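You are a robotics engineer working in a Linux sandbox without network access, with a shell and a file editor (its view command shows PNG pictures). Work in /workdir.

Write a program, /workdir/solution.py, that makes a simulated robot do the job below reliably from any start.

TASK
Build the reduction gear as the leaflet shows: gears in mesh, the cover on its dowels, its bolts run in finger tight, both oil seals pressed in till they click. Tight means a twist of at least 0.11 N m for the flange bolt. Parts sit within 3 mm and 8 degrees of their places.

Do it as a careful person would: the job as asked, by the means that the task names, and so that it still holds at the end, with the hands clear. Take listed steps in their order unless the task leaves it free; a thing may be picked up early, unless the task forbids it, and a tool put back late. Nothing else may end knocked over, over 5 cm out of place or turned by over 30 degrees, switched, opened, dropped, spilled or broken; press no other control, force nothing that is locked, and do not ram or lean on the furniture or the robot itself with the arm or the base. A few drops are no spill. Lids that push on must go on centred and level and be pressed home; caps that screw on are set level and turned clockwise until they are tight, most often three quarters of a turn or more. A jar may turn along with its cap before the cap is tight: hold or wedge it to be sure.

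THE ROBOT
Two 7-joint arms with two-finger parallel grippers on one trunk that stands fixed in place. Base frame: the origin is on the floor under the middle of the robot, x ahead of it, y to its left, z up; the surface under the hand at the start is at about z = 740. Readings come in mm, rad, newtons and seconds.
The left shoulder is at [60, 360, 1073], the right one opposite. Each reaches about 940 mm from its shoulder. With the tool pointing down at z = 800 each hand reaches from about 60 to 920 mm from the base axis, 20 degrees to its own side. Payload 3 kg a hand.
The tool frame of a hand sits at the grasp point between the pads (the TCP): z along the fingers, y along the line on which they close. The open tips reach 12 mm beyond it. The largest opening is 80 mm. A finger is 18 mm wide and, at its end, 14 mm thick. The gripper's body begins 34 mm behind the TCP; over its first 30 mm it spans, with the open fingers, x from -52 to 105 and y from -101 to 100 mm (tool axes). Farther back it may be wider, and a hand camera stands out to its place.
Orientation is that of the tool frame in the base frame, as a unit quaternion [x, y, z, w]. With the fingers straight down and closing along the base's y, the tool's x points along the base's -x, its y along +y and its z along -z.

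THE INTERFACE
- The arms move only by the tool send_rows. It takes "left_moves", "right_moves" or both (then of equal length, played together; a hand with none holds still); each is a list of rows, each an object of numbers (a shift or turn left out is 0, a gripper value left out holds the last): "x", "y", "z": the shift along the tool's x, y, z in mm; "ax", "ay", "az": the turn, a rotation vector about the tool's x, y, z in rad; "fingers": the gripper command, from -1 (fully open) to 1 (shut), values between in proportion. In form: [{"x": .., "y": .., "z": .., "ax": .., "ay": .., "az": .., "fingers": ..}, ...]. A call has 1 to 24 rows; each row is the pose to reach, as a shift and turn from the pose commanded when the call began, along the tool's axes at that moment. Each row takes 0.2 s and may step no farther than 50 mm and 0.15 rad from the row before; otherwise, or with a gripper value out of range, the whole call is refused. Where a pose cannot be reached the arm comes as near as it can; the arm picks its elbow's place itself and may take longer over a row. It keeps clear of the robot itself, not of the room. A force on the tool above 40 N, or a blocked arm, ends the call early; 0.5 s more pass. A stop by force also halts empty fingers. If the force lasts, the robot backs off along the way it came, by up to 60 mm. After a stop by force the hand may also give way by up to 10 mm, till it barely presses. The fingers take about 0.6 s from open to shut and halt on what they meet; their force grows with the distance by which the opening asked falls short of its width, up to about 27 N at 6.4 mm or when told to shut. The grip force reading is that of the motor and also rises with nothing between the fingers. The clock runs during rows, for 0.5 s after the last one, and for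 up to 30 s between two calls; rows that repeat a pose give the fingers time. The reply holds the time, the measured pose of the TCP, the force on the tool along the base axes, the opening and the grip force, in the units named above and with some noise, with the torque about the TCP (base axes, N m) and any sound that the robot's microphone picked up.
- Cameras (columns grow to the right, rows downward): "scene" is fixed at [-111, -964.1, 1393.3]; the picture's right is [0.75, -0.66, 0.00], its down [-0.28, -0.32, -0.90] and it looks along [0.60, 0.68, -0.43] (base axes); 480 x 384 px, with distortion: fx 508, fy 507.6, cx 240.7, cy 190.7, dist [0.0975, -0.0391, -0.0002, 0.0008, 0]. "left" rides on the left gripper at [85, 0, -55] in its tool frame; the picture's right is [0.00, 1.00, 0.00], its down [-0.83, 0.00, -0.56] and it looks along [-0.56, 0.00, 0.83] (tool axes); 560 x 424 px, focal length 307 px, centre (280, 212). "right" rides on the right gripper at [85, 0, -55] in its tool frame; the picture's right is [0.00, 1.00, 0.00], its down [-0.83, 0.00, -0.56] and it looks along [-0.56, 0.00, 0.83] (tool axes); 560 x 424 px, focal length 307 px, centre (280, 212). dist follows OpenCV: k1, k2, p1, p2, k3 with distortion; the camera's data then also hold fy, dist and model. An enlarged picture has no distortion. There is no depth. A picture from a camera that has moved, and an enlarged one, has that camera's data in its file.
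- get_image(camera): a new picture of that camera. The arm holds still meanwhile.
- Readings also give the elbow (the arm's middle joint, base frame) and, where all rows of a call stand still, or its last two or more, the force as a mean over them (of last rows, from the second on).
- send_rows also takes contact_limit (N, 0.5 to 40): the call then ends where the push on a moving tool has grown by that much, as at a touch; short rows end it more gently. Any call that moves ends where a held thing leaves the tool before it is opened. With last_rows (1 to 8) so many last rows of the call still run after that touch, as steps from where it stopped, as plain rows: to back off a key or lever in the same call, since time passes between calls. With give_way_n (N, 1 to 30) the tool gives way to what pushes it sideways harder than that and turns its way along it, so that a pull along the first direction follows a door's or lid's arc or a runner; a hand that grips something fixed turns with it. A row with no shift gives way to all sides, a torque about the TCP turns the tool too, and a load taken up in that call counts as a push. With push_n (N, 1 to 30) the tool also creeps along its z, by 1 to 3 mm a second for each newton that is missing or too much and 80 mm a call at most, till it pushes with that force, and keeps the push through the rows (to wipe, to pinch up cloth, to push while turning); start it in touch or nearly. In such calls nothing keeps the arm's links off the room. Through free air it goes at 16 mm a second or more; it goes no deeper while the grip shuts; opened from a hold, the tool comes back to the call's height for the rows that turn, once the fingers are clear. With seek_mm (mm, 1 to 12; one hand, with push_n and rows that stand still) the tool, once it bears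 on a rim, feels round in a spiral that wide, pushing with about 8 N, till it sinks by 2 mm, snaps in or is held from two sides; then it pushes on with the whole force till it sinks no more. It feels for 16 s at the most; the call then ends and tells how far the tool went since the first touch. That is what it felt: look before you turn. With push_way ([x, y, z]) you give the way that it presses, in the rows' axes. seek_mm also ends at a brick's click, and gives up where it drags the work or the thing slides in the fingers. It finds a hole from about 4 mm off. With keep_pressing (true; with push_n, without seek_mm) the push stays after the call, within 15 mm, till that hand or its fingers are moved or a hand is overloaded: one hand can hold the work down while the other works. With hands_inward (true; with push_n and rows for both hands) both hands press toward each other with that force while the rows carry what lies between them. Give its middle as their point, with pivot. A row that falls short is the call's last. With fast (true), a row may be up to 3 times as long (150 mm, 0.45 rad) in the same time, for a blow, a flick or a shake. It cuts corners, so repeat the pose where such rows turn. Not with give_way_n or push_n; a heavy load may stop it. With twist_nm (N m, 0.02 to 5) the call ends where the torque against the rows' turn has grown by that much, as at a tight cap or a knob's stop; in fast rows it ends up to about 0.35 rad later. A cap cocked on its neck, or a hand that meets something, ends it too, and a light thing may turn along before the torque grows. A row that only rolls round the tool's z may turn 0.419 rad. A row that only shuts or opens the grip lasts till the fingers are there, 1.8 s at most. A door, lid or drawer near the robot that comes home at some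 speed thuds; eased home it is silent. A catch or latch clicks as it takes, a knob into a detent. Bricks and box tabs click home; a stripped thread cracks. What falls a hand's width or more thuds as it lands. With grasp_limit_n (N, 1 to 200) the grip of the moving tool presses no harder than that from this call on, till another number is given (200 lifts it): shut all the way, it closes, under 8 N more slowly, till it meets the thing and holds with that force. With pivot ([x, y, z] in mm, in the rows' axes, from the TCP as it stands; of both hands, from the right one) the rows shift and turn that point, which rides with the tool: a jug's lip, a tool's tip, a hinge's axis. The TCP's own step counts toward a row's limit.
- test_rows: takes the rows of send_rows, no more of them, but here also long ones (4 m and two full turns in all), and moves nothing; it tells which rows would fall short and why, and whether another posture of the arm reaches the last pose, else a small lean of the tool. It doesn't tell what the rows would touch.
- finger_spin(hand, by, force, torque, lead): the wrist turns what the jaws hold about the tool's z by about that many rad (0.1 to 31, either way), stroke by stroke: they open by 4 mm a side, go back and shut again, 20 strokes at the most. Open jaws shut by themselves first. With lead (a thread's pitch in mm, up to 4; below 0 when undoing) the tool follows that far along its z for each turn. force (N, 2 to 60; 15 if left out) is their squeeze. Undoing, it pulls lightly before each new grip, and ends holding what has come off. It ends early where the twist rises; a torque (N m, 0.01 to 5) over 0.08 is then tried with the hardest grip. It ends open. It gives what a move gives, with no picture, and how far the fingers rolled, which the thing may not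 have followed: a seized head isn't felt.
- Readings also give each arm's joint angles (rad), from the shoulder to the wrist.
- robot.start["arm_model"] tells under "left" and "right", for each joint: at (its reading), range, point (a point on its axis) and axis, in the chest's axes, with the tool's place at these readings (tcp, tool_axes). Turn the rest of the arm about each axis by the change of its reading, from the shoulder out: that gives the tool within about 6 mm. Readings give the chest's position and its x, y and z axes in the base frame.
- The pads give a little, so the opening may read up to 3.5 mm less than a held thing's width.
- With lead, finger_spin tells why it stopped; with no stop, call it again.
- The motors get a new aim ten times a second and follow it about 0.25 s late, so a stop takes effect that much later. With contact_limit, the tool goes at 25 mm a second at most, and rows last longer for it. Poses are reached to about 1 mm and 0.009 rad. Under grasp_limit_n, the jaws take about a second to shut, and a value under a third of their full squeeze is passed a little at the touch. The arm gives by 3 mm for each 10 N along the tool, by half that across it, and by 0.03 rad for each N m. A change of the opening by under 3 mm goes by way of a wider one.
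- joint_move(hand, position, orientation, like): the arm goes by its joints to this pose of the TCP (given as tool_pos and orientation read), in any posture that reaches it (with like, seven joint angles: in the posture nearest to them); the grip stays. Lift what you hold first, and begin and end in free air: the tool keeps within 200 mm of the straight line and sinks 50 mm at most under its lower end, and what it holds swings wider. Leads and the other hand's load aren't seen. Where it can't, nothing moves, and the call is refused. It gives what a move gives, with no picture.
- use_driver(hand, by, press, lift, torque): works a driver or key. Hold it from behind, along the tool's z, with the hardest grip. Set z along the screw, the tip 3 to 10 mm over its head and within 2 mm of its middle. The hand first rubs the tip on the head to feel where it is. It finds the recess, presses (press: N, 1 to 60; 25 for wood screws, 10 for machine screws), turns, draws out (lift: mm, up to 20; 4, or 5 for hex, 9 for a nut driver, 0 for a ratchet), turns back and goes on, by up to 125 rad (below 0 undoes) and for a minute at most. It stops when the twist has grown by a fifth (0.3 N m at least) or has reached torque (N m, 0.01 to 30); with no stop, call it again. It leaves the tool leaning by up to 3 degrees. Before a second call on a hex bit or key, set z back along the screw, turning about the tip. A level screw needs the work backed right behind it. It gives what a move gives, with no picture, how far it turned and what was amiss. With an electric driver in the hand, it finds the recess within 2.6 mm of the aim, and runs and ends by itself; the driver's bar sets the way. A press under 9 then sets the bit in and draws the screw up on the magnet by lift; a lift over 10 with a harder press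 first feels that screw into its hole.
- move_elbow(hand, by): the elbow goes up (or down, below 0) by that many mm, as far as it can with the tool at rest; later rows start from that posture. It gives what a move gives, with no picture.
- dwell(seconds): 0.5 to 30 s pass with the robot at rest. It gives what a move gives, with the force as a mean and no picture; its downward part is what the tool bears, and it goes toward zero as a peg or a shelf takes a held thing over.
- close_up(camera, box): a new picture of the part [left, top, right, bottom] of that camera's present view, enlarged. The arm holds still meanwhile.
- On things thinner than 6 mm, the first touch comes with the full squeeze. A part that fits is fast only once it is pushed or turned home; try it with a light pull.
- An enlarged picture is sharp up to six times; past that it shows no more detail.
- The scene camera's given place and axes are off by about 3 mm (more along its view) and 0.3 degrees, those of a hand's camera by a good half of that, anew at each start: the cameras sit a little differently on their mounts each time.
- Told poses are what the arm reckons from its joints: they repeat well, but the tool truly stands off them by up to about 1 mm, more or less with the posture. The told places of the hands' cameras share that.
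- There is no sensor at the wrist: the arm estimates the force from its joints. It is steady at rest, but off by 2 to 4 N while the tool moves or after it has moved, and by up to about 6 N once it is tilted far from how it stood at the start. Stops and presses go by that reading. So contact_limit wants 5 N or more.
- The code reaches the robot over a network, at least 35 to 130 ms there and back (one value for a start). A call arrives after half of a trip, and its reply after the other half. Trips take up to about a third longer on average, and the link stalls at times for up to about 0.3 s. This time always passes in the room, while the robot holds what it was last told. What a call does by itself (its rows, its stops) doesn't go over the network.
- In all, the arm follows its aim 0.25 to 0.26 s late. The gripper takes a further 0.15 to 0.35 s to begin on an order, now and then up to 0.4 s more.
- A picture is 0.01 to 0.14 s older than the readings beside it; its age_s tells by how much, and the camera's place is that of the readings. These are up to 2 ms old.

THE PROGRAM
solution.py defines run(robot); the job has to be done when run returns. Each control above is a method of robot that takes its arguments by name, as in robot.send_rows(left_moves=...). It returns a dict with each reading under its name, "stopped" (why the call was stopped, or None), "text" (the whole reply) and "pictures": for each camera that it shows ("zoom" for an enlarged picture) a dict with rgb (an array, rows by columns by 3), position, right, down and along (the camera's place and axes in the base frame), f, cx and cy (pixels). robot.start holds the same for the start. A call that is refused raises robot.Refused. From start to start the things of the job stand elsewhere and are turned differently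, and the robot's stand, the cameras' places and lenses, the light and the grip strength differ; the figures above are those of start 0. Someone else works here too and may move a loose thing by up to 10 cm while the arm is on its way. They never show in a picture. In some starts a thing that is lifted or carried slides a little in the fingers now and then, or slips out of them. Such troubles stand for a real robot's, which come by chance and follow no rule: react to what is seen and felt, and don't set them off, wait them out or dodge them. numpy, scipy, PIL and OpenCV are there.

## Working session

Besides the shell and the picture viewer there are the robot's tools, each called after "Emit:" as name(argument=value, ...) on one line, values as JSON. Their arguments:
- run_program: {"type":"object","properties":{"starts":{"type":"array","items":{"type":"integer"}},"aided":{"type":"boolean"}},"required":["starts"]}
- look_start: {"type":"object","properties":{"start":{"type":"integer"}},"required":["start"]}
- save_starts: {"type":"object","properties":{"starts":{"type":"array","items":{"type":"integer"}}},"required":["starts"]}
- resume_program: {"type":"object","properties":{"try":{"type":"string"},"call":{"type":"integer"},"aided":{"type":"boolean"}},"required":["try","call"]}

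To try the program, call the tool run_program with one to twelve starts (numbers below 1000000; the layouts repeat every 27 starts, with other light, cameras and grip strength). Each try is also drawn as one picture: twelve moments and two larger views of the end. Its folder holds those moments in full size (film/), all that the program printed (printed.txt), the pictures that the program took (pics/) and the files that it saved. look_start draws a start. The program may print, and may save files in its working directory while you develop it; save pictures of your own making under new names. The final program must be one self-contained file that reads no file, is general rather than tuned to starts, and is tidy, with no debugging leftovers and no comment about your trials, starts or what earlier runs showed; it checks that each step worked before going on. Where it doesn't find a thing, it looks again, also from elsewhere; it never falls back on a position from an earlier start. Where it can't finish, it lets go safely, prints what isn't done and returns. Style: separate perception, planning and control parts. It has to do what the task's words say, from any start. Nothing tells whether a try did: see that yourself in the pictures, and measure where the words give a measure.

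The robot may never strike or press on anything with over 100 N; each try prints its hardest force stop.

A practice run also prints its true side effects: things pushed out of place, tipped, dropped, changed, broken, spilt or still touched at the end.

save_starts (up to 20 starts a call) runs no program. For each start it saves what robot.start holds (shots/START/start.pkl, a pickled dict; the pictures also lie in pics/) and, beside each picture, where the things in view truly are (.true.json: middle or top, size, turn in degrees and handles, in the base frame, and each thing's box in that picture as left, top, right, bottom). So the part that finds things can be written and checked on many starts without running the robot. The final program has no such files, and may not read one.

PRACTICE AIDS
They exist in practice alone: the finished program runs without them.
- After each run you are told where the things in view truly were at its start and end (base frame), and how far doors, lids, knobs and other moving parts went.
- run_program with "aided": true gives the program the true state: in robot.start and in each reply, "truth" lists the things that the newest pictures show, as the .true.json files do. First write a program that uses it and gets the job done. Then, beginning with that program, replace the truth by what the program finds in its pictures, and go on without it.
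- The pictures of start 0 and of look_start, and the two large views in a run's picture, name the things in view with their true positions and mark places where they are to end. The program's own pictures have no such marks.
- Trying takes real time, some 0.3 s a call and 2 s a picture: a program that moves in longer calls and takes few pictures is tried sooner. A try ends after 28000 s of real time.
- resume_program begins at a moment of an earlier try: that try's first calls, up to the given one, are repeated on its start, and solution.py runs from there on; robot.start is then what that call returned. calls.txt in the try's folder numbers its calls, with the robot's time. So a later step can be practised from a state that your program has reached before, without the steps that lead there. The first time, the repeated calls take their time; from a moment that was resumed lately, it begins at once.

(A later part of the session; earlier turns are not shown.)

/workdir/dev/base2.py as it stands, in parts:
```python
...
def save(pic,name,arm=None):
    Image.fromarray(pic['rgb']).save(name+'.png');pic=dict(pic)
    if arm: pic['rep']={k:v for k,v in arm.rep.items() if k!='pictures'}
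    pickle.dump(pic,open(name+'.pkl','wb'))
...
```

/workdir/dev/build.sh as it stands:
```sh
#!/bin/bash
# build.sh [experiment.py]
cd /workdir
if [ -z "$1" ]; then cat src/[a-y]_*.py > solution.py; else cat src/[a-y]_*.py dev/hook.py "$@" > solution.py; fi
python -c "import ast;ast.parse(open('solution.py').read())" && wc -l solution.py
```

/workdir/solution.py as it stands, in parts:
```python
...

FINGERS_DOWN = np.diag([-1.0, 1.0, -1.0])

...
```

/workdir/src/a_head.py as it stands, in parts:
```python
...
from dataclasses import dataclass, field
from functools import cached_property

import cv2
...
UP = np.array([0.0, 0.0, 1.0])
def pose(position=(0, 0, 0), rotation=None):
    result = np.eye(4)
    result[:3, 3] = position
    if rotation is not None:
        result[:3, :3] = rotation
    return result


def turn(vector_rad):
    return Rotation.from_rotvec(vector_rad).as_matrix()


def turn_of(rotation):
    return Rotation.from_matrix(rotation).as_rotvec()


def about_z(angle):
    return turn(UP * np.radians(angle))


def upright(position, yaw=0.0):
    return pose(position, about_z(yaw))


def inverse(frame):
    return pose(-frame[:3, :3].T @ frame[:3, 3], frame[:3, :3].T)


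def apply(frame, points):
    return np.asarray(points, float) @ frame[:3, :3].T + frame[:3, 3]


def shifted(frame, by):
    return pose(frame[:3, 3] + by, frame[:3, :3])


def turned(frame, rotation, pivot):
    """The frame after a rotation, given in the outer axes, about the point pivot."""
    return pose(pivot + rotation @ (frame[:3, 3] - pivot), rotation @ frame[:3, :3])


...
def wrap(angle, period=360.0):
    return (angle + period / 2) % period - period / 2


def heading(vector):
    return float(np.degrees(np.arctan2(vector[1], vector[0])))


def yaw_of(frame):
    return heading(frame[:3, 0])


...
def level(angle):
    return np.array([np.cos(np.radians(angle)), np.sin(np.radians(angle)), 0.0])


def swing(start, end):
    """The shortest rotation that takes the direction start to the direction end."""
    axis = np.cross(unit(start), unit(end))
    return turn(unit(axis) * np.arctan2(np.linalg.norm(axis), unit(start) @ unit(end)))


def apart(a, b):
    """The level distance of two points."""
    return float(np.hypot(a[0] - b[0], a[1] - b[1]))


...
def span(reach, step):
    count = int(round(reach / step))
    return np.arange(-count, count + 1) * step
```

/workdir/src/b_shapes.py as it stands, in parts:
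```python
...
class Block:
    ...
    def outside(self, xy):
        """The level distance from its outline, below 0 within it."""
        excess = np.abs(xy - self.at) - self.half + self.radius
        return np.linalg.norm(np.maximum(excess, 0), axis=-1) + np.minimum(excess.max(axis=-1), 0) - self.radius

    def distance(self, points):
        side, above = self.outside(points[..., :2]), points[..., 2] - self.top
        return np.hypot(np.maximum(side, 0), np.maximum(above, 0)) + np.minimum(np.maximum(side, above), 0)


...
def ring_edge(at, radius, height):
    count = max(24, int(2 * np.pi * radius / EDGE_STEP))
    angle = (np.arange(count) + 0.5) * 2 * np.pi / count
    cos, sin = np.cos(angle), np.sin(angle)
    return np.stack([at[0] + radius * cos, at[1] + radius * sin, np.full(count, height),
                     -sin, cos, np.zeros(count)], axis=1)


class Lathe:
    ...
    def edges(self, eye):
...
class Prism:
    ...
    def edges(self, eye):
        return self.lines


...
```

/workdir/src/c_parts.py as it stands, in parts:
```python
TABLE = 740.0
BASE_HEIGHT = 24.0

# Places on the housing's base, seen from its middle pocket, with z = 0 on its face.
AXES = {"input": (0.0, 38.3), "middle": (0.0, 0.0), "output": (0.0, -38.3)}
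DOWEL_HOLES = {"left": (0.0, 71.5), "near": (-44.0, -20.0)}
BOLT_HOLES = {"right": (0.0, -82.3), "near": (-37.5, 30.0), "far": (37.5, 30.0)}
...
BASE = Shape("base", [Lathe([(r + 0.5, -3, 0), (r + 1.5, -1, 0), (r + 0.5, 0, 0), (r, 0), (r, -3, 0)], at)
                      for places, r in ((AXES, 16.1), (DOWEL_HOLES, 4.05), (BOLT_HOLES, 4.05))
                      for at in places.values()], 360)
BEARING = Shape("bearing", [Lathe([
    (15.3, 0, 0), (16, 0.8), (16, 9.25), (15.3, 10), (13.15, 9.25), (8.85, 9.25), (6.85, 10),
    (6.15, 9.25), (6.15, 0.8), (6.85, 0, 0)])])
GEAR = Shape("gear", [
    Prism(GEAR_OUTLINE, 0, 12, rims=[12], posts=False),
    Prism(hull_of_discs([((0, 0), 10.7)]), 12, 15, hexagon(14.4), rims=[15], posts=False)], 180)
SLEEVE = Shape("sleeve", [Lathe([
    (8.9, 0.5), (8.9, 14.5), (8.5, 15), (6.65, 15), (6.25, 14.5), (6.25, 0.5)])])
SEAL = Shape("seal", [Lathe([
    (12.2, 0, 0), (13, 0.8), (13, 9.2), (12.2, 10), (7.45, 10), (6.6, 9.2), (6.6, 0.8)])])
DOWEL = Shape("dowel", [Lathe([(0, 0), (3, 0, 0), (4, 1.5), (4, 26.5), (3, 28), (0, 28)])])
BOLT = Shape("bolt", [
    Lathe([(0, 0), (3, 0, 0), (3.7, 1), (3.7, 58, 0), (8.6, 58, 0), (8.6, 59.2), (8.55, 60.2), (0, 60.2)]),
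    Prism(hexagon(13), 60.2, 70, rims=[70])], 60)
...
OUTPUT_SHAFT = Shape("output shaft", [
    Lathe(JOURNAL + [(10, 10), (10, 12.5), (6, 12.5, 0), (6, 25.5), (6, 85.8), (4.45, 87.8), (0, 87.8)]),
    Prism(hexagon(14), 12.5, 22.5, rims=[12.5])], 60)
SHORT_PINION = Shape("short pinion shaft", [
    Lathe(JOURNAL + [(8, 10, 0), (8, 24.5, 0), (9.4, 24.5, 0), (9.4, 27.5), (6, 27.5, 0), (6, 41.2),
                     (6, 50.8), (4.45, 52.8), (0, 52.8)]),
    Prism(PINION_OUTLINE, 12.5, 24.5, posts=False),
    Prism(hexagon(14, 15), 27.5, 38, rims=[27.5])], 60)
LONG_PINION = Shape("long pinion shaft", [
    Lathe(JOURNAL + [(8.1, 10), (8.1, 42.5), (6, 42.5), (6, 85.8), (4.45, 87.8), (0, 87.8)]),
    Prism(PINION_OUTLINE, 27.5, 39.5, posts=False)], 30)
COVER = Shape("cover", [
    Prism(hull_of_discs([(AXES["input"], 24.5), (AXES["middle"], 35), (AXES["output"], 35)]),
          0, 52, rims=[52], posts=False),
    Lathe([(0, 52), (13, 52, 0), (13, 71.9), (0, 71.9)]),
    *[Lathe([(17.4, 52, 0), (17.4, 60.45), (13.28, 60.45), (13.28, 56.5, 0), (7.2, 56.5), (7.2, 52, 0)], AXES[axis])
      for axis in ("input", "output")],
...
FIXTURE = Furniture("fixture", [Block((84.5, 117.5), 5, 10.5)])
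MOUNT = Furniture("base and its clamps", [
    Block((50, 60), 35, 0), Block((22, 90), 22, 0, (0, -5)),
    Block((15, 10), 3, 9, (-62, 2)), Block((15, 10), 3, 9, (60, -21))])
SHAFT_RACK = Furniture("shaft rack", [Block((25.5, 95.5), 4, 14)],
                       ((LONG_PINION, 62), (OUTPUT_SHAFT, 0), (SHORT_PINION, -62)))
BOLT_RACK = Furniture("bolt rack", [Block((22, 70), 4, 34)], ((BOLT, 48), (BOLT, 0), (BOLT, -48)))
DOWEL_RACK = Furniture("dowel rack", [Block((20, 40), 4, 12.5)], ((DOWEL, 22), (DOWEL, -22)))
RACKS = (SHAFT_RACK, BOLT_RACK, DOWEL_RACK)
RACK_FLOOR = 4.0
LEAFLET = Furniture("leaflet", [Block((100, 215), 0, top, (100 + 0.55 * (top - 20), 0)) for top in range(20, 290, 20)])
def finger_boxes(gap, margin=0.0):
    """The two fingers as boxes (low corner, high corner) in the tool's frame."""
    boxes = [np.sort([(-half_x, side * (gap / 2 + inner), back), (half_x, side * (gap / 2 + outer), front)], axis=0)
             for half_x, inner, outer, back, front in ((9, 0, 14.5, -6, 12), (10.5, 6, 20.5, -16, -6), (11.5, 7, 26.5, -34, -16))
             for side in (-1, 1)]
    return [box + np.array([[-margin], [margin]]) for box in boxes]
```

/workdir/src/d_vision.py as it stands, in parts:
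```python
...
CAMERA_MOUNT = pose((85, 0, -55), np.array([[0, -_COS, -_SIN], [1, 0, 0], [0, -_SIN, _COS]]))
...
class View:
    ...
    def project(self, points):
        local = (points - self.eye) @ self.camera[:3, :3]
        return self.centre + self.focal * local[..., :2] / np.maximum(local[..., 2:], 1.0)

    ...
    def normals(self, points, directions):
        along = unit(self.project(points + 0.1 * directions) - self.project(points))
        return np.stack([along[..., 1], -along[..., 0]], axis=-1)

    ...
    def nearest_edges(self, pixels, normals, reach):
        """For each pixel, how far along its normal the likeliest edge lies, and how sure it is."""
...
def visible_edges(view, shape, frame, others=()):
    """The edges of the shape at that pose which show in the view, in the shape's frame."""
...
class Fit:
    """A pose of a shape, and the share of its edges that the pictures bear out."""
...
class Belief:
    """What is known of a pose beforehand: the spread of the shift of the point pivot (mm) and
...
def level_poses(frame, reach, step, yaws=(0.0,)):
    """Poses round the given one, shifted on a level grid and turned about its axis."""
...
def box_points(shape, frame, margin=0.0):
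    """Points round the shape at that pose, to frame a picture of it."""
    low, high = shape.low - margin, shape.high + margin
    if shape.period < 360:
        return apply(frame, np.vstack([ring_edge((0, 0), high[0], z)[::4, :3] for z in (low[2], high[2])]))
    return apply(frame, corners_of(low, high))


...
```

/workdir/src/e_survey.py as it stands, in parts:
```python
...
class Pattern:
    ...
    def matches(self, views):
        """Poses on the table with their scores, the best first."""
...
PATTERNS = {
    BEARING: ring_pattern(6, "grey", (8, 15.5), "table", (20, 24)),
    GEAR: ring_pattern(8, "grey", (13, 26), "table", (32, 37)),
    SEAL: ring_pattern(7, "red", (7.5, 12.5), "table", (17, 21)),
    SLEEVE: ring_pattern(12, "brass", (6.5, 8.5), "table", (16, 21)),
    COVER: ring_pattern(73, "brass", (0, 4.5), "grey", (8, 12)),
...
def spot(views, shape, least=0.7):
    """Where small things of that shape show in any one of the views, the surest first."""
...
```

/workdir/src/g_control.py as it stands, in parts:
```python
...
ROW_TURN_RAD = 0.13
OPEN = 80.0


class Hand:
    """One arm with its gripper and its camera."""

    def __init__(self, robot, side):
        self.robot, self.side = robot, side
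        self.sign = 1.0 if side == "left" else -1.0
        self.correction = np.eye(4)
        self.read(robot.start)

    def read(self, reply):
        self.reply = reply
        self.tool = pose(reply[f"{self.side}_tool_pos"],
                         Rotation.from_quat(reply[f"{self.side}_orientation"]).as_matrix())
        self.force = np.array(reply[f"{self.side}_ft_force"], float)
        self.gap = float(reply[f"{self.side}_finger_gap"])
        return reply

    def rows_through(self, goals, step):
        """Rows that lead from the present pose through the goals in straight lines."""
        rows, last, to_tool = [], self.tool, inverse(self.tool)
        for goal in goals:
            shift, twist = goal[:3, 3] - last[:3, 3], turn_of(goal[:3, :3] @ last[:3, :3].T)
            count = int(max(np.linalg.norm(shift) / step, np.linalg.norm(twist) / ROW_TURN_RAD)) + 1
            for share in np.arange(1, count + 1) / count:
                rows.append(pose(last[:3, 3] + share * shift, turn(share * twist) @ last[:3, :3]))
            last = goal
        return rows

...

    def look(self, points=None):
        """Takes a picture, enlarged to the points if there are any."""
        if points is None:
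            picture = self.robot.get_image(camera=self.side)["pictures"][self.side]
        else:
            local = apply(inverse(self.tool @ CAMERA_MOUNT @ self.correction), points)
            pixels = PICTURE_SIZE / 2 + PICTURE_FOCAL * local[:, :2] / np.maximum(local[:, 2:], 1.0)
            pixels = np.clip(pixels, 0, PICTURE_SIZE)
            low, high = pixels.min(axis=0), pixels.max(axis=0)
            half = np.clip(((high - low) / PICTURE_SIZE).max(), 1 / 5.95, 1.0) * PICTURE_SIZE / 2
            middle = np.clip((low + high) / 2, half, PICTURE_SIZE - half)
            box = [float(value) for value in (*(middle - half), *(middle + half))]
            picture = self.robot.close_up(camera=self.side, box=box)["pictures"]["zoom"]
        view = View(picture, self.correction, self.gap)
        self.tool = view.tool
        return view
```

```bash
cd /workdir; cat > src/f_plan.py <<'E'


# ======================================================================================
# Planning
# ======================================================================================

FINGERS_DOWN = np.diag([-1.0, 1.0, -1.0])
SHOULDER = np.array([60.0, 360.0, 1073.0])
WRIST_BACK, WRIST_ASIDE = 207.0, 88.0
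EASY_REACH, FULL_REACH = 695.0, 714.0
BODY_BOXES = (((-22, -101, -100), (22, 101, -34)), ((-52, -20, -95), (-22, 20, -55)),
              ((62, -24, -80), (105, 24, -36)), ((22, -14, -105), (80, 14, -68)))
FLAT_ALLOWANCE = 4.0
TRAVEL_CLEARANCE = 14.0


def attitude(azimuth, lean):
    """The tool's rotation with its camera toward the azimuth, and the fingers leaning that way."""
    return about_z(azimuth - 180) @ turn((0, np.radians(lean), 0)) @ FINGERS_DOWN


def azimuth_of(tool, sign):
    """The azimuth as the wrist of that side (1 left, -1 right) is wound up for it."""
    return 60 * sign + wrap(heading(tool[:3, 1]) + 90 - 60 * sign)


def lean_of(tool):
    return float(np.degrees(np.arctan2(tool[2, 0], -tool[2, 2])))


def aimed_at(point, distance, azimuth, lean):
    """The tool pose whose camera has the point in the middle of its picture."""
    rotation = attitude(azimuth, lean)
    return pose(point - rotation @ (CAMERA_MOUNT[:3, 3] + distance * CAMERA_MOUNT[:3, 2]), rotation)


def bearing_from_shoulder(point, sign):
    return heading(point - SHOULDER * (1, sign, 1))


def stretch(tool, sign):
    """How far from the shoulder the wrist has to be for that pose."""
    arm = tool[:3, 3] - WRIST_BACK * tool[:3, 2] - SHOULDER * (1, sign, 1)
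    along = arm @ tool[:3, 2]
    return float(np.hypot(along, np.linalg.norm(arm - along * tool[:3, 2]) - WRIST_ASIDE))


def box_skin(low, high, step):
    axes = [np.linspace(a, b, int((b - a) / step) + 2) for a, b in zip(low, high)]
    points = np.stack(np.meshgrid(*axes), axis=-1).reshape(-1, 3)
    return points[((points == low) | (points == high))[:, :2].any(axis=1) | (points[:, 2] == high[2])]


@lru_cache(maxsize=None)
def hand_points(gap):
    return np.vstack([box_skin(*box, 3.0) for box in finger_boxes(gap)] + [box_skin(*box, 5.0) for box in BODY_BOXES])


@lru_cache(maxsize=None)
def part_points(shape):
    return shape.edges(np.array([0.0, 0.0, -1e4]))[0][::3] if False else np.vstack(
        [edge[::3, :3] for solid in shape.solids for edge in solid.edges(np.zeros(3))])


@dataclass(eq=False)
class Thing:
    """A part or a piece of furniture, where it is believed to be."""
    kind: object
    frame: np.ndarray
    rack: object = None

    @property
    def foot(self):
        return self.frame[:3, 3]


class Scene:
    """All that stands on the table."""

    def __init__(self, things=()):
        self.things = list(things)

    def without(self, *things):
        return Scene(thing for thing in self.things if thing not in things)

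    def clearance(self, points, enough=25.0):
        """The least distance of the points from anything. Flat tops are known well, so the
        hand may come nearer to them."""
        least = min(enough, points[:, 2].min() - TABLE + FLAT_ALLOWANCE)
        for thing in self.things:
            local = apply(inverse(upright(thing.foot, yaw_of(thing.frame))), points)
            local[:, 2] += FLAT_ALLOWANCE * isinstance(thing.kind, Furniture)
            low, high = local.min(axis=0) - least, local.max(axis=0) + least
            for block in thing.kind.blocks:
                if (low[:2] < np.add(block.at, block.half)).all() and (high[:2] > np.subtract(block.at, block.half)).all():
                    least = block.distance(local[local[:, 2] < block.top + least]).min(initial=least)
        return float(least)

    def strain(self, tool, gap, sign):
        """How awkward the pose is for the arm and how tight for the hand; infinite if it won't do."""
        reach = stretch(tool, sign)
        swivel = sign * (azimuth_of(tool, sign) - bearing_from_shoulder(tool[:3, 3], sign))
        if reach > FULL_REACH or not -32 < swivel < 130:
            return np.inf
        room = self.clearance(apply(tool, hand_points(gap)), 7.0)
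        if room < 1.0:
            return np.inf
        return (7 - room) ** 2 + (max(reach - EASY_REACH, 0) / 4) ** 2 + ((swivel - 15) / 45) ** 2

    def route(self, start, goal, gap, sign, load=None):
        """Poses that lead up from start, over all that is in the way, and down to goal.
        load has the points of a held part, in the tool's frame."""
        points = hand_points(gap)[::3] if load is None else np.vstack([hand_points(gap)[::3], load])
        ends = np.array([(*tool[:2, 3], azimuth_of(tool, sign), lean_of(tool)) for tool in (start, goal)])
        count = int(np.abs((ends[1] - ends[0]) / (12, 12, 6, 6)).max()) + 2
        way = [pose((x, y, 0), attitude(azimuth, lean)) for x, y, azimuth, lean in np.linspace(*ends, count)]
        height = max(start[2, 3], goal[2, 3])
        for tool in way:
            while self.clearance(apply(shifted(tool, height * UP), points), TRAVEL_CLEARANCE) < TRAVEL_CLEARANCE:
                height += 5
        middle = [shifted(way[count // 2], height * UP)] if abs(ends[1, 2] - ends[0, 2]) > 90 else []
        return [shifted(start, (height - start[2, 3]) * UP), *middle, shifted(goal, (height - goal[2, 3]) * UP), goal]


@dataclass(frozen=True)
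class Grip:
    """How the fingers hold an upright part: their lean, the height of their lowest point over the
    part's foot, how far ahead of the TCP its axis is, and its width there. Flats or teeth ask for
    azimuths of phase plus a multiple of pitch, counted from the part's yaw."""
    lean: float
    height: float
    ahead: float
    width: float
    phase: float = 0.0
    pitch: float = 6.0

    def tool(self, foot, azimuth):
        tips = 12 * np.cos(np.radians(self.lean)) + 9 * np.sin(np.radians(self.lean))
        return pose(foot - self.ahead * level(azimuth) + (self.height + tips) * UP, attitude(azimuth, self.lean))

    def azimuths(self, yaw):
        return wrap(yaw + self.phase + np.arange(0, 359.9, self.pitch))

    @property
    def opening(self):
        return float(min(self.width + 9, OPEN))

    @property
    def loose(self):
        return self.width + 4.0


@dataclass
class Move:
    """A way to bring a part from one place to another."""
    strain: float
    sign: float
    grip: Grip
    pick: float
    place: float


def plan_move(scene, part, foot, yaws, signs, grips):
    """The least awkward way to bring the part's foot to foot, with one of the yaws, which come
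    with a cost each; yaws is None where any will do."""
    rest, best = scene.without(part), None
    for rank, (grip, sign) in enumerate(product(grips, signs)):
        if best is not None and best.strain < 2 * rank + 4:
            break
        picks = [(scene.strain(grip.tool(part.foot, azimuth), grip.opening, sign), azimuth)
                 for azimuth in grip.azimuths(yaw_of(part.frame))]
        picks = [pick for pick in picks if pick[0] < np.inf]
        if not picks:
            continue
        there = Scene(rest.things + [Thing(part.kind, upright(foot))])
        circle = span(180, 4)
        strains = np.minimum([there.strain(grip.tool(foot, azimuth), grip.loose + 6, sign) for azimuth in circle], 1e4)
        for strain, pick in picks:
            if yaws is None:
                places, costs = circle, 0.0
            else:
                places, costs = wrap(pick + yaws[0] - yaw_of(part.frame)), yaws[1]
            totals = strain + np.interp(places, circle, strains) + costs + 2 * rank
            if totals.min() < (1e3 if best is None else best.strain):
                best = Move(totals.min(), sign, grip, pick, places[totals.argmin()])
    return best


def tool_to_set(held, place, azimuth, lean, yaw=None):
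    """The tool pose that puts the held part's foot and axis where place has them: at about that
    azimuth, or so that the part has the given yaw."""
    rotation = attitude(azimuth, lean)
    rotation = swing(rotation @ held[:3, 2], place[:3, 2]) @ rotation
    if yaw is not None:
        rotation = turn(place[:3, 2] * np.radians(wrap(yaw - heading(rotation @ held[:3, 0])))) @ rotation
    return pose(place[:3, 3] - rotation @ held[:3, 3], rotation)
E
python - <<'E'
p='/workdir/src/f_plan.py';s=open(p).read()
s=s.replace('''    return shape.edges(np.array([0.0, 0.0, -1e4]))[0][::3] if False else np.vstack(
        [edge[::3, :3] for solid in shape.solids for edge in solid.edges(np.zeros(3))])''','''    return np.vstack([ring_edge(block.at, block.radius, z)[::3, :3] for block in shape.blocks for z in (0, block.top)])''')
s=s.replace("FINGERS_DOWN =","OPEN = 80.0\nFINGERS_DOWN =",1)
open(p,'w').write(s)
p='/workdir/src/a_head.py';s=open(p).read()
s=s.replace("from functools import cached_property\n","from functools import cached_property, lru_cache\nfrom itertools import product\n")
open(p,'w').write(s)
p='/workdir/src/g_control.py';s=open(p).read()
s=s.replace("OPEN = 80.0\n","")
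open(p,'w').write(s)
E
cd dev; cat > t_plan.py <<'E'
from lib import *
import time
B=upright((790,0,764));D=5
def at(xy,h): return apply(B,(*xy,h))
fixed=[Thing(FIXTURE,upright((790,-5,740))),Thing(MOUNT,B),Thing(LEAFLET,upright((885,50,740)))]
def report(name,things,shape,foot,grips,signs=(1,-1)):
    sc=Scene(fixed+things+[Thing(shape,upright(foot))])
    for g in grips:
        for s in signs:
            r=[(a,sc.strain(g.tool(foot,a),g.loose+6,s)) for a in span(150,10)]
            r=[f'{a:.0f}:{c:.0f}' for a,c in r if c<1e3]
            print(name,'L' if s>0 else 'R',g.lean,g.height,g.ahead,' '.join(r))
T=[]
def put(S,xy,h): T.append(Thing(S,upright(at(xy,h))))
A=AXES
put(BEARING,A['output'],-D);put(BEARING,A['input'],-D)
t=time.time();report('bearing mid',T,BEARING,at(A['middle'],-D+2),[Grip(15,4,-2,32)]);print(time.time()-t)
put(BEARING,A['middle'],-D)
for k in DOWEL_HOLES: report('dowel '+k,T,DOWEL,at(DOWEL_HOLES[k],-10),[Grip(l,14,0,8) for l in (15,25)],(-1,));put(DOWEL,DOWEL_HOLES[k],-12)
report('out',T,OUTPUT_SHAFT,at(A['output'],-D),[Grip(15,62,0,12)],(1,));put(OUTPUT_SHAFT,A['output'],-D)
report('short',T,SHORT_PINION,at(A['middle'],-D),[Grip(15,40,0,12)],(1,));put(SHORT_PINION,A['middle'],-D)
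for up in (0,7): report(f'gear1+{up}',T,GEAR,at(A['output'],-D+12.5+up),[Grip(l,2,u,55.6) for l,u in ((32,6),(38,5),(44,5))])
put(GEAR,A['output'],-D+12.5)
report('gear2',T,GEAR,at(A['middle'],-D+27.5+3),[Grip(l,2,u,55.6) for l,u in ((20,0),(32,4))],(1,));put(GEAR,A['middle'],-D+27.5)
report('sleeve',T,SLEEVE,at(A['output'],-D+27.5+15),[Grip(l,3,0,17.8) for l in (20,35)],(-1,));put(SLEEVE,A['output'],-D+27.5)
report('long',T,LONG_PINION,at(A['input'],-D),[Grip(15,62,0,12)],(1,));put(LONG_PINION,A['input'],-D)
report('upper mid',T,BEARING,at(A['middle'],-D+42.5),[Grip(15,2,-2,32)],(1,));put(BEARING,A['middle'],-D+42.5)
for k in ('output','input'): report('upper '+k,T,BEARING,at(A[k],-D+42.5+2),[Grip(15,2,-2,32)],(1,));put(BEARING,A[k],-D+42.5)
report('cover',T,COVER,at((0,0),0),[Grip(l,h,0,26) for l,h in ((15,55),(20,55),(20,61))],(-1,));put(COVER,(0,0),0)
for k in BOLT_HOLES: report('bolt '+k,T,BOLT,at(BOLT_HOLES[k],-3),[Grip(l,61,0,13) for l in (0,6,12,18)])
for k in ('output','input'): report('seal '+k,T,SEAL,at(A[k],58),[Grip(l,3,-2,26) for l in (15,25)],(-1,))
E
python t_plan.py
```

```text
bearing mid L 15 4 -2 
bearing mid R 15 4 -2 
0.0838320255279541
dowel left R 15 14 0 
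dowel left R 25 14 0 40:27 50:5 60:9
dowel near R 15 14 0 -90:20 -80:10 -70:7 -60:7 -50:6 -40:5 -30:11 -20:24
dowel near R 25 14 0 -80:29 -70:8 -60:6 -50:6 -40:5 -30:5 -20:10 -10:25
out L 15 62 0 -60:9 -50:6 -40:5 -30:4 -20:4 -10:5 0:7 10:12 20:23
short L 15 40 0 -50:8 -40:8 -30:8
gear1+0 L 32 2 6 
gear1+0 R 32 2 6 
gear1+0 L 38 2 5 
gear1+0 R 38 2 5 40:25
gear1+0 L 44 2 5 
gear1+0 R 44 2 5 40:18
gear1+7 L 32 2 6 
gear1+7 R 32 2 6 
gear1+7 L 38 2 5 -50:17 -40:32 30:31
gear1+7 R 38 2 5 -50:18 -40:33 30:29 40:17 50:17
gear1+7 L 44 2 5 -50:22 -40:30 30:34
gear1+7 R 44 2 5 -50:23 -40:31 30:33 40:4 50:5
gear2 L 20 2 0 -50:5 -40:4
gear2 L 32 2 4 -50:5 -40:4 -30:15
sleeve R 20 3 0 -60:16 -50:6 -40:5 -30:5 -20:15 -10:16 0:16 10:14 20:29 30:24 40:4 50:5
sleeve R 35 3 0 -60:21 -50:6 -40:5 -30:5 -20:8 -10:16 0:16 10:15 20:23 30:17 40:4 50:5
long L 15 62 0 -50:5 -40:4 -30:4 -20:4 -10:4 0:4 10:4 20:4 30:5 40:5 50:6 60:15
upper mid L 15 2 -2 
upper output L 15 2 -2 -60:12 -50:8 -40:15
upper input L 15 2 -2 40:14 50:7 60:17
cover R 15 55 0 
cover R 20 55 0 
cover R 20 61 0 -50:27 -40:21 40:17 50:5
bolt right L 0 61 0 
bolt right R 0 61 0 -100:21 -90:20 -80:19 -70:18 -60:18 -50:17 -40:16 40:16 50:16
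bolt right L 6 61 0 
bolt right R 6 61 0 -100:25 -90:21 -80:18 -70:16 -60:16 -50:15 -40:15 -30:35 40:23 50:15
bolt right L 12 61 0 
bolt right R 12 61 0 -90:31 -80:20 -70:15 -60:14 -50:14 -40:13 -30:26 40:28 50:13
bolt right L 18 61 0 -50:31 -40:26 -30:48
bolt right R 18 61 0 -80:27 -70:15 -60:14 -50:14 -40:13 -30:36 20:33 30:23 40:16 50:13
bolt near L 0 61 0 -30:26 -20:15 -10:15 0:15 10:16 20:16 30:16 40:17 50:17
bolt near R 0 61 0 -30:36 -20:26 -10:25 0:25 10:25 20:25 30:25 40:25 50:26
bolt near L 6 61 0 -20:14 -10:14 0:14 10:14 20:14 30:14 40:15 50:19
bolt near R 6 61 0 -20:14 -10:14 0:14 10:14 20:14 30:14 40:14 50:18
bolt near L 12 61 0 -30:33 -20:12 -10:12 0:12 10:12 20:13 30:13 40:13 50:25
bolt near R 12 61 0 -30:34 -20:13 -10:12 0:12 10:12 20:12 30:12 40:13 50:24
bolt near L 18 61 0 -40:30 -30:20 -20:12 -10:12 0:12 10:12 20:13 30:13 40:13 50:16 60:27
bolt near R 18 61 0 -40:31 -30:21 -20:13 -10:12 0:12 10:12 20:12 30:12 40:12 50:15 60:26
bolt far L 0 61 0 
bolt far R 0 61 0 
bolt far L 6 61 0 
bolt far R 6 61 0 
bolt far L 12 61 0 -50:32 -40:27 -30:24 -20:23 -10:25 0:29
bolt far R 12 61 0 
bolt far L 18 61 0 -50:13 -40:13 -30:17 -20:12 -10:12 0:12 10:14 20:21
bolt far R 18 61 0 
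seal output R 15 3 -2 -60:46 -50:37 -40:36 50:36
seal output R 25 3 -2 
seal input R 15 3 -2 40:36 50:37 60:41
seal input R 25 3 -2 
```

```bash
cd /workdir; python - <<'E'
p='src/g_control.py';s=open(p).read()
s=s.replace('''        self.correction = np.eye(4)
        self.read''','''        self.correction, self.base = np.eye(4), None
        self.read''')
s=s.replace("rows, last, to_tool = [], self.tool, inverse(self.tool)","rows, last = [], self.tool")
s=s.replace('''    def look(self''','''    def settle(self, goal):
        """Goes to the pose, and makes up for what the joints fall short."""
        for _ in range(3):
            if self.move(goal, rest=1):
                raise Trouble(f"the {self.side} hand met something")
            if np.linalg.norm(self.tool[:3, 3] - goal[:3, 3]) < 0.25:
                break

    def nudge(self, by, **options):
        return self.move(shifted(self.tool, by), **options)

    def set_gap(self, gap, force=200.0):
        rows = [{"fingers": float(1 - gap / 40)}]
        self.read(self.robot.send_rows(**{f"{self.side}_moves": rows}, grasp_limit_n=force))

    def look(self''')
s=s.replace('''class Hand:''','''class Trouble(Exception):
    """Something did not go as planned."""


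class Hand:''')
open(p,'w').write(s)

p='src/e_survey.py';s=open(p).read()
s+='''

def find_base(views):
    """The pose of the housing's base, roughly, or None."""
    for plate in PATTERNS[FIXTURE].matches(views)[:1]:
        view = min(views, key=lambda view: apart(view.eye, plate.frame[:3, 3]))
        guesses = [plate.frame @ upright((0, 0, BASE_HEIGHT), yaw) for yaw in (0, 180)]
        fits = [best_fit([view], BASE, level_poses(guess, 14, 2, span(4, 2)), 2, Belief(guess, (9, 9, 1), (0.2, 0.2, 5)))
                for guess in guesses]
        best = max(fits, key=lambda fit: fit.score)
        if best.score > 0.5:
            return upright((*best.frame[:2, 3], TABLE + BASE_HEIGHT), yaw_of(best.frame))
    return None


def find_racks(views):
    """The poses of the racks that show, by kind; the y axis of each points to the robot's left."""
    found = {}
    for rack in RACKS:
        for fit in PATTERNS[rack].matches(views):
            taken = [other.blocks[0].outside(apply(inverse(frame), fit.frame[:3, 3])[:2]) < 10 for other, frame in found.items()]
            if fit.score > 0.5 and not any(taken):
                found[rack] = fit.frame
                break
    return found


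def find_leaflet(views, base):
    behind = [fit for fit in PATTERNS[LEAFLET].matches(views) if fit.frame[0, 3] > base[0, 3] + 70]
    return behind[0].frame if behind else None


def find_cover(views):
    """The cover's pose, from its brass plug and its bosses, or None."""
    for plug in spot(views, COVER)[:2]:
        view = min(views, key=lambda view: apart(view.eye, plug.frame[:3, 3]))
        belief = Belief(plug.frame, (5, 5, 1), (0.3, 0.3, 1000), pivot=UP * COVER.height)
        fit = best_fit([view], COVER, level_poses(plug.frame, 4, 2, np.arange(0, 360, 3)), 2, belief, tries=4)
        if fit.score > 0.4:
            return fit.frame
    return None


def fit_standing(views, shape, frame, reach, wobble=0.3, others=()):
    """Fits a part that stands near the pose; wobble is how far it may be tilted."""
    yaws = span(4, 1) if shape.period == 360 else np.arange(0, max(shape.period, 1), 2.0)
    belief = Belief(frame, (reach, reach, 0.4), (wobble, wobble, 1000 if shape.period else 0.01), pivot=UP * shape.height)
    if reach > 3:
        coarse = best_fit(views, shape, level_poses(frame, reach, 1, yaws[::2]), 1, belief, others, tries=4)
        frame, reach = upright(apply(coarse.frame, belief.pivot) - belief.pivot, yaw_of(coarse.frame)), 0.5
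        if not shape.period or shape.period == 360:
            return coarse
    return best_fit(views, shape, level_poses(frame, reach, 0.5, yaws), 0.5, belief, others)


def fit_held(view, shape, held, grip_height):
    """Fits a part between the fingers, where it may have slid down or swung about the pads.
    held and the result are in the tool's frame."""
    frame, closing = view.tool @ held, view.tool[:3, 1]
    pivot = apply(frame, UP * grip_height)
    guesses = [shifted(turned(frame @ upright((0, 0, 0), yaw), turn(closing * np.radians(tilt)), pivot), drop * UP)
               for drop in np.arange(-8, 2.1, 1) for tilt in span(9, 1.5) for yaw in (span(6, 2) if shape.period else [0])]
    axes = np.array([np.cross(closing, UP), closing, UP]).T
    belief = Belief(frame, (0.5, 0.4, 3), (1, 4, 5 if shape.period else 0.01), UP * grip_height, axes)
    fit = best_fit([view], shape, guesses, 1, belief)
    return Fit(inverse(view.tool) @ fit.frame, fit.score)
'''
open(p,'w').write(s)
p='src/c_parts.py';s=open(p).read()
s=s.replace("RACKS = (SHAFT_RACK, BOLT_RACK, DOWEL_RACK)","RACKS = (BOLT_RACK, DOWEL_RACK, SHAFT_RACK)").replace("BASE_HEIGHT = 24.0\n","BASE_HEIGHT = 24.0\nPOCKET_DEPTH = 5.0\n")
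open(p,'w').write(s)
E
cat > src/h_job.py <<'E'


# ======================================================================================
# The job
# ======================================================================================

LEFT, RIGHT = 1.0, -1.0


@dataclass
class Seat:
    """A part's place in the gear, and how it gets there. The heights are those of the part's foot
    over the base's face: at home, where the hand lets go, and where it first meets its seat."""
    name: str
    shape: Shape
    at: tuple
    home: float
    release: float
    entry: float
    grips: tuple
    guide: str = None
    mate: str = None


def seats():
    floor = -POCKET_DEPTH
    ring = tuple(Grip(lean, 4, 0, 32) for lean in (15, 22))
    pin = tuple(Grip(lean, 14, -2, 8) for lean in (18, 30))
    long = tuple(Grip(lean, 62, 0, 12) for lean in (16, 24))
    short = tuple(Grip(lean, 41, -2, 12) for lean in (16, 24))
    return [
        *[Seat(f"lower {axis} bearing", BEARING, AXES[axis], floor, -3, 0, ring) for axis in ("middle", "output", "input")],
        *[Seat(f"{hole} dowel", DOWEL, at, -12, -10, 0, pin) for hole, at in DOWEL_HOLES.items()],
        Seat("short pinion shaft", SHORT_PINION, AXES["middle"], floor, floor + 1, floor + 10, short, "lower middle bearing"),
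        Seat("output shaft", OUTPUT_SHAFT, AXES["output"], floor, floor + 1, floor + 10, long, "lower output bearing"),
    ]


class Job:
    def __init__(self, robot):
        self.hands = {LEFT: Hand(robot, "left"), RIGHT: Hand(robot, "right")}
        self.scene, self.base = Scene(), None
        self.fitted = {}

    # ---- getting about

    def travel(self, hand, goal, gap=None, load=None):
        width = round(max(hand.gap, gap or 0))
        way = self.scene.route(hand.tool, goal, width, hand.sign, load)
        if hand.move(*way, gap=gap, rest=1, step=45 if load is None else 30):
            raise Trouble(f"the {hand.side} hand met something on its way")

    def clear_pose(self, tool, gap, load=None):
        """The pose, raised till the hand is clear of everything."""
        points = hand_points(gap) if load is None else np.vstack([hand_points(gap), load])
        while self.scene.clearance(apply(tool, points), 10) < 10:
            tool = shifted(tool, 4 * UP)
        return tool

    def park(self, hand):
        rest = pose((500, 390 * hand.sign, TABLE + 230), attitude(20 * hand.sign, 12))
        if apart(hand.tool[:3, 3], rest[:3, 3]) > 20:
            self.travel(hand, rest)

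    def call_on(self, sign):
        self.park(self.hands[-sign])
        return self.hands[sign]

    # ---- looking round

    def sweep(self, hand):
        views = []
        for x, y, lean in ((640, 370, 34), (850, 370, 42), (850, 110, 42), (640, 110, 34)):
            self.travel(hand, aimed_at(np.array([x, y * hand.sign, TABLE]), 305, 0, lean), OPEN)
            views.append(hand.look())
        return views

    def calibrate(self, hand, base):
        views = []
        for azimuth, lean, distance, aside in ((-40, 34, 190, 0), (0, 30, 240, -85), (0, 15, 240, 85), (45, 15, 195, 0), (110, 5, 200, 0)):
            middle = base[:3, 3] + (0, aside * hand.sign, 0)
            self.travel(hand, aimed_at(middle, distance, azimuth * hand.sign, lean))
            views.append(hand.look(box_points(BASE, base, 8)))
        result = calibrate(views, base)
        if result is None:
            raise Trouble(f"the {hand.side} camera does not make out the base")
        hand.correction, hand.base = result

    def survey(self):
        views = []
        for hand in self.hands.values():
            hand.move(pose((540, 330 * hand.sign, TABLE + 270), attitude(90 * hand.sign, 10)))
        for sign in self.hands:
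            hand = self.call_on(sign)
            own = self.sweep(hand)
            self.calibrate(hand, find_base(own))
            for view in own:
                view.camera = view.told @ hand.correction
            views += own
        self.base = upright(np.mean([hand.base[:3, 3] for hand in self.hands.values()], axis=0), yaw_of(hand.base))
        things = [Thing(MOUNT, self.base), Thing(FIXTURE, self.base @ pose((0, -5, -BASE_HEIGHT)))]
        things += [Thing(kind, frame) for kind, frame in ((LEAFLET, find_leaflet(views, self.base)), (COVER, find_cover(views)))
                   if frame is not None]
        for rack, frame in find_racks(views).items():
            things.append(Thing(rack, frame))
            things += [Thing(shape, frame @ pose((0, y, RACK_FLOOR)), rack) for shape, y in rack.slots]
        things += [Thing(shape, fit.frame) for shape in (BEARING, GEAR, SEAL, SLEEVE) for fit in spot(views, shape)]
        self.scene = Scene(things)

    # ---- fetching

    def loose(self, shape):
        return [thing for thing in self.scene.things if thing.kind is shape and thing not in self.fitted.values()]

    def plan(self, seat, part):
        foot = apply(self.base, (*seat.at, seat.release))
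        signs = sorted(self.hands, key=lambda sign: -sign * part.foot[1])
        return plan_move(self.scene, part, foot, self.yaws_for(seat), signs, seat.grips)

    def yaws_for(self, seat):
        return None

    def inspect(self, hand, part, move):
        """Looks straight down on the part and corrects its pose; tells whether it is there."""
        rotation = attitude(move.pick, move.grip.lean)
        eye = part.foot + (part.kind.height + 120 + 2 * max(part.kind.radius - 30, 0)) * UP
        self.travel(hand, self.clear_pose(pose(eye - rotation @ CAMERA_MOUNT[:3, 3], rotation), OPEN), OPEN)
        view = hand.look(box_points(part.kind, part.frame, 9))
        fit = fit_standing([view], part.kind, upright(part.foot, yaw_of(part.frame)), 8, 1.5 if part.rack else 0.2)
        if fit.score > 0.35:
            part.frame = fit.frame
        return fit.score > 0.35

    def pick(self, hand, part, move):
        """Takes the part; returns its pose in the tool's frame."""
        grip = move.grip
        axis = apply(part.frame, UP * (grip.height + 6)) * (1, 1, 0) + part.foot[2] * UP
        tool = grip.tool(axis, move.pick)
        self.travel(hand, self.clear_pose(shifted(tool, (part.kind.height - grip.height + 3) * UP), grip.opening), grip.opening)
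        if hand.move(shifted(tool, 0.2 * UP), contact_limit=8, rest=1):
            raise Trouble(f"the fingers met something beside the {part.kind.name}")
        hand.settle(tool)
        held = inverse(hand.tool) @ part.frame
        hand.set_gap(0)
        if not -4.5 < hand.gap - grip.width < 2:
            raise Trouble(f"the fingers did not close on the {part.kind.name}")
        self.scene = self.scene.without(part)
        hand.nudge((32 if part.rack else 12) * UP, step=12)
        return shifted(held, (0, -apply(held, UP * (grip.height + 6))[1], 0))

    # ---- fitting

    def target(self, hand, seat, others):
        """Looks at the seat; returns the pose that the part has at its entry."""
        nominal = hand.base @ pose((*seat.at, seat.entry))
        if seat.guide is None:
            view = hand.look(apply(hand.base, ring_edge(seat.at, 48, 0)[::20, :3]))
            fit = refine([view], BASE, hand.base, Belief(hand.base, (1, 1, 0.2), (0.05, 0.05, 0.1), np.array([*seat.at, 0])), others)
            return fit.frame @ pose((*seat.at, seat.entry)) if fit.score > 0.3 else nominal
        guide = self.fitted[seat.guide]
        frame = hand.base @ inverse(self.base) @ guide.frame
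        view = hand.look(box_points(guide.kind, frame, 4))
        fit = refine([view], guide.kind, frame, Belief(frame, (1, 1, 0.2), (0.3, 0.3, 0.01)), others)
        return upright((*fit.frame[:2, 3], nominal[2, 3])) if fit.score > 0.3 else nominal

    def insert(self, hand, seat, move, held):
        grip, shape = move.grip, seat.shape
        load = apply(held, part_points(shape))
        above = hand.base @ pose((*seat.at, seat.entry + 25))
        self.travel(hand, self.clear_pose(tool_to_set(held, above, move.place, grip.lean), round(hand.gap), load), load=load)
        for attempt in range(3):
            view = hand.look(box_points(shape, hand.tool @ held, 5))
            fit = fit_held(view, shape, held, grip.height + 5)
            held = fit.frame
            entry = self.target(hand, seat, [(shape, hand.tool @ held)])
            tool = tool_to_set(held, entry, move.place, grip.lean)
            hand.settle(shifted(tool, 2 * UP))
            depth = seat.entry - seat.release
            hand.nudge(-(depth + 2) * UP, contact_limit=6, rest=1)
            if tool[2, 3] - hand.tool[2, 3] > depth - 1.0:
                break
            hand.move(shifted(tool, 25 * UP), rest=1)
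        else:
            raise Trouble(f"the {shape.name} does not go in")
        hand.set_gap(grip.loose)
        hand.nudge((shape.height - grip.height + 12) * UP, step=15, gap=grip.loose)
        return yaw_of(tool @ held)

    def verify(self, hand, seat, yaw):
        frame = hand.base @ upright((*seat.at, seat.home), yaw)
        view = hand.look(box_points(seat.shape, frame, 4))
        guesses = [shifted(frame, rise * UP) for rise in np.arange(-4, 10, 1.0)]
        fit = best_fit([view], seat.shape, guesses, 1, Belief(frame, (0.2, 0.2, 5), (2, 2, 5 if seat.shape.period else 0.01)))
        self.fitted[seat.name] = Thing(seat.shape, self.base @ upright((*seat.at, seat.home), yaw_of(fit.frame)))
        self.scene.things.append(self.fitted[seat.name])

    def mount(self, seat):
        plans = [(self.plan(seat, part), part) for part in self.loose(seat.shape)]
        move, part = min((plan for plan in plans if plan[0]), key=lambda plan: plan[0].strain)
        hand = self.call_on(move.sign)
        if not self.inspect(hand, part, move):
            raise Trouble(f"the {part.kind.name} is not where it was")
        move = self.plan(seat, part)
        held = self.pick(hand, part, move)
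        self.verify(hand, seat, self.insert(hand, seat, move, held))
E
cat > dev/hook.py <<'E'


# ---------------- development hook (not part of the final program) ----------------
import sys, pickle, os, time, traceback, io
from PIL import Image
np.set_printoptions(precision=2, suppress=True, linewidth=170)
class DEV: n = 0; t = 0; pic = 0; base = np.eye(4); last_rows = 0; tests = False; verbose = True
class Spy:
    def __init__(s, robot):
        s._r = robot; s.Refused = robot.Refused; s.start = robot.start; DEV.t = robot.start['time_s']
    def __getattr__(s, name):
        f = getattr(s._r, name)
        def call(**kw):
            rep = f(**kw); DEV.n += 1; DEV.t = rep.get('time_s', DEV.t)
            if name == 'send_rows': DEV.last_rows = DEV.n
            extra = [l for l in rep['text'].split('\n') if l and not l.startswith(('left_', 'right_', 'chest', 'time_s')) and 'joints allow' not in l]
            if name not in ('close_up', 'get_image') and (rep.get('stopped') or extra) and (name != 'test_rows' or DEV.tests):
                print(f'    [{DEV.n} {name} t={DEV.t}]', rep.get('stopped'), ' | '.join(extra)[:330])
            return rep
        return call
def keep(view, name):
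    pickle.dump({k: v for k, v in dict(view.__dict__, _slopes={}, _maps={}).items() if k not in ('tones', 'free_pixels')}, open(name + '.pkl', 'wb'))
def rel(frame):
    f = inverse(DEV.base) @ frame
    return f'{f[:3,3]} yaw {yaw_of(f):.1f} tilt {np.degrees(f[:2,2])}'
def draw(view, shape, frame, others, name):
    im = np.clip(255 * (view.rgb / 255.) ** .8, 0, 255).astype(np.uint8)
    P, D = visible_edges(view, shape, frame, others)
    if len(P):
        o = apply(frame, P); u = view.project(o); off, su = view.nearest_edges(u, view.normals(o, D @ frame[:3, :3].T), 2)
        for p, s in zip(u, su * np.exp(-(off / 2) ** 2)): cv2.circle(im, tuple(int(a) for a in np.round(p * 16)), 12, (0, 255, 0) if s > .4 else (255, 0, 0), -1, cv2.LINE_AA, 4)
    Image.fromarray(im).save(name + '.jpg', quality=88)
_depth = [0]
def _logged(f, kind):
    def g(views, shape, *a, **k):
        _depth[0] += 1
        try: fit = f(views, shape, *a, **k)
        finally: _depth[0] -= 1
        if _depth[0] == 0 and shape is not BASE or (_depth[0] == 0 and DEV.base[2, 3]):
            view = views if kind == 'held' else views[-1]
            frame = view.tool @ fit.frame if kind == 'held' else fit.frame
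            others = k.get('others', next((x for x in a if isinstance(x, list) and x and isinstance(x[0], tuple)), ()))
            name = f'v{DEV.n:04d}_{DEV.pic}'; DEV.pic += 1
            draw(view, shape, frame, others, name); keep(view, name)
            if kind == 'held':
                d = view.tool @ a[0]; az = view.tool[:3, 1]; A = np.array([np.cross(az, UP), az, UP]); p = UP * a[1]
                print(f'  {name} held {shape.name} {fit.score:.2f} moved {A @ (apply(frame, p) - apply(d, p))} turned {np.degrees(A @ turn_of(frame[:3,:3] @ d[:3,:3].T))} gap {view.gap}')
            else: print(f'  {name} {kind} {shape.name} {fit.score:.2f} {rel(frame)}')
        return fit
    return g
refine, best_fit, fit_standing, fit_held = _logged(refine, 'refine'), _logged(best_fit, 'best'), _logged(fit_standing, 'standing'), _logged(fit_held, 'held')
_move, _gap, _plan = Hand.move, Hand.set_gap, plan_move
def _m(self, *goals, **k):
    r = _move(self, *goals, **k)
    e = self.tool[:3, 3] - goals[-1][:3, 3]
    if DEV.verbose and (set(k) - {'step', 'rest', 'gap'} or r or np.linalg.norm(e) > 1.5):
        print(f'  {DEV.n} move {self.side} z {self.tool[2,3]-DEV.base[2,3]:.1f} err {e} F {self.force} T {self.reply[self.side+"_torque"]} gap {self.gap}', {a: b for a, b in k.items() if a not in ('step', 'rest', 'gap')})
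    return r
def _g(self, gap, *a, **k):
    p = self.tool[:3, 3].copy(); _gap(self, gap, *a, **k)
    if DEV.verbose: print(f'  {DEV.n} gap {gap} -> {self.gap} gf {self.reply[self.side+"_gripper_force"]} F {self.force} shift {self.tool[:3,3]-p}')
Hand.move, Hand.set_gap = _m, _g
KINDS = {k.name: k for k in list(globals().values()) if isinstance(k, (Shape, Furniture))}
class Pk(pickle.Pickler):
    def persistent_id(s, o): return o.name if isinstance(o, (Shape, Furniture)) else None
class Unpk(pickle.Unpickler):
    def persistent_load(s, name): return KINDS[name]
def dump(job, name):
    hand = job.hands[LEFT]; hand.read(hand.robot.dwell(seconds=0.5))
    things = job.scene.things
    st = dict(n=DEV.n, things=[dict(t.__dict__) for t in things], fitted={k: things.index(t) for k, t in job.fitted.items() if t in things}, base=job.base,
              hands={s: (h.correction, h.base) for s, h in job.hands.items()})
    with open(name + '.state', 'wb') as f: Pk(f).dump(st)
    print('STATE', name, 'call', DEV.n, 't', DEV.t, 'wall', round(time.time() - T0))
def restore(job, path):
    st = Unpk(open(path, 'rb')).load(); DEV.n = st['n']
    job.scene = Scene(Thing(**t) for t in st['things']); job.fitted = {k: job.scene.things[i] for k, i in st['fitted'].items()}
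    job.base = DEV.base = st['base']
    for s, h in job.hands.items(): h.correction, h.base = st['hands'][s]
def begin(robot):
    global T0; T0 = time.time()
    sys.stdout = open('log.txt', 'w', buffering=1)
    return Spy(robot)
_pick = Job.pick
def _p(self, hand, part, move, *a, **k):
    DEV.base = hand.base
    print(f'  plan {hand.side} strain {move.strain:.1f} lean {move.grip.lean} pick {move.pick:.0f} place {move.place:.0f}')
    return _pick(self, hand, part, move, *a, **k)
Job.pick = _p
E
cat > dev/x_run.py <<'E'
def run(robot):
    robot = begin(robot); job = Job(robot)
    try:
        if STATE: restore(job, STATE)
        else:
            job.survey(); DEV.base = job.base
            for h in job.hands.values(): print(h.side, h.correction[:3, 3], turn_of(h.correction[:3, :3]) * 1000, h.base[:3, 3], round(yaw_of(h.base), 2))
            print('; '.join(f'{t.kind.name} {t.foot[0]:.0f},{t.foot[1]:.0f},{yaw_of(t.frame):.0f}' for t in job.scene.things))
            dump(job, 's00')
        for i, seat in enumerate(seats()):
            if seat.name in job.fitted: continue
            if i >= STOP: break
            print('==', seat.name); job.mount(seat); dump(job, f's{i+1:02d}')
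    except Exception: traceback.print_exc(file=sys.stdout)
E
cat > dev/go.sh <<'E'
#!/bin/bash
# go.sh STATE STOP [experiment]
cd /workdir; if [ "$1" = "-" ]; then S=None; else S="'/workdir/runs/$1.state'"; fi
echo "STATE=$S;STOP=$2" > /tmp/opts.py; dev/build.sh /tmp/opts.py ${3:-dev/x_run.py}
E
chmod +x dev/go.sh; dev/go.sh - 7
```

```text
1408 solution.py
```

Emit:
run_program(starts=[0])

```text
start 0: the program ran to its end; ended at 121 s after 63 calls; force stops 0; side effects: none; picture: runs/011_start0/film.png
truly, at the start (base frame, mm): shaft bearing middle [620.0, 62.0, 745.0], turned -61.0 degrees; shaft bearing middle [682.0, 181.0, 745.0], turned -107.0 degrees; shaft bearing middle [765.0, 180.0, 745.0], turned -81.0 degrees; shaft bearing middle [700.0, 246.0, 745.0], turned -123.0 degrees; shaft bearing middle [587.0, 311.0, 745.0], turned -123.0 degrees; shaft bearing middle [625.0, 213.0, 745.0], turned -109.0 degrees; long pinion shaft middle [826.0, 296.0, 788.0], turned -86.0 degrees; short pinion shaft middle [835.0, 173.0, 771.0], turned -86.0 degrees; output shaft middle [830.0, 235.0, 788.0], turned -86.0 degrees; large gear middle [680.0, 426.0, 747.0], turned -55.0 degrees; large gear middle [858.0, 432.0, 747.0], turned -112.0 degrees; spacer sleeve middle [868.0, -373.0, 747.0], turned -71.0 degrees; gear cover middle [828.0, -247.0, 776.0], turned -88.0 degrees; dowel pin middle [683.0, -183.0, 758.0], turned -85.0 degrees; dowel pin middle [687.0, -226.0, 758.0], turned -85.0 degrees; flange bolt middle [729.0, -294.0, 779.0], turned -119.0 degrees
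truly, at the end (base frame, mm): shaft bearing middle [620.0, 62.0, 745.0], turned -61.0 degrees; shaft bearing middle [682.0, 181.0, 745.0], turned -107.0 degrees; shaft bearing middle [751.0, 235.0, 745.0], turned -84.0 degrees; shaft bearing middle [700.0, 246.0, 745.0], turned -123.0 degrees; shaft bearing middle [587.0, 311.0, 745.0], turned -123.0 degrees; shaft bearing middle [790.0, 0.0, 764.0], turned -121.0 degrees; long pinion shaft middle [826.0, 296.0, 788.0], turned -86.0 degrees; short pinion shaft middle [835.0, 173.0, 771.0], turned -86.0 degrees; output shaft middle [830.0, 235.0, 788.0], turned -86.0 degrees; large gear middle [680.0, 426.0, 747.0], turned -55.0 degrees; spacer sleeve middle [868.0, -373.0, 747.0], turned -71.0 degrees; gear cover middle [828.0, -247.0, 776.0], turned -88.0 degrees; dowel pin middle [683.0, -183.0, 758.0], turned -85.0 degrees; dowel pin middle [687.0, -226.0, 758.0], turned -85.0 degrees; flange bolt middle [729.0, -294.0, 779.0], turned -119.0 degrees; flange bolt middle [706.0, -336.0, 779.0], turned -119.0 degrees
```

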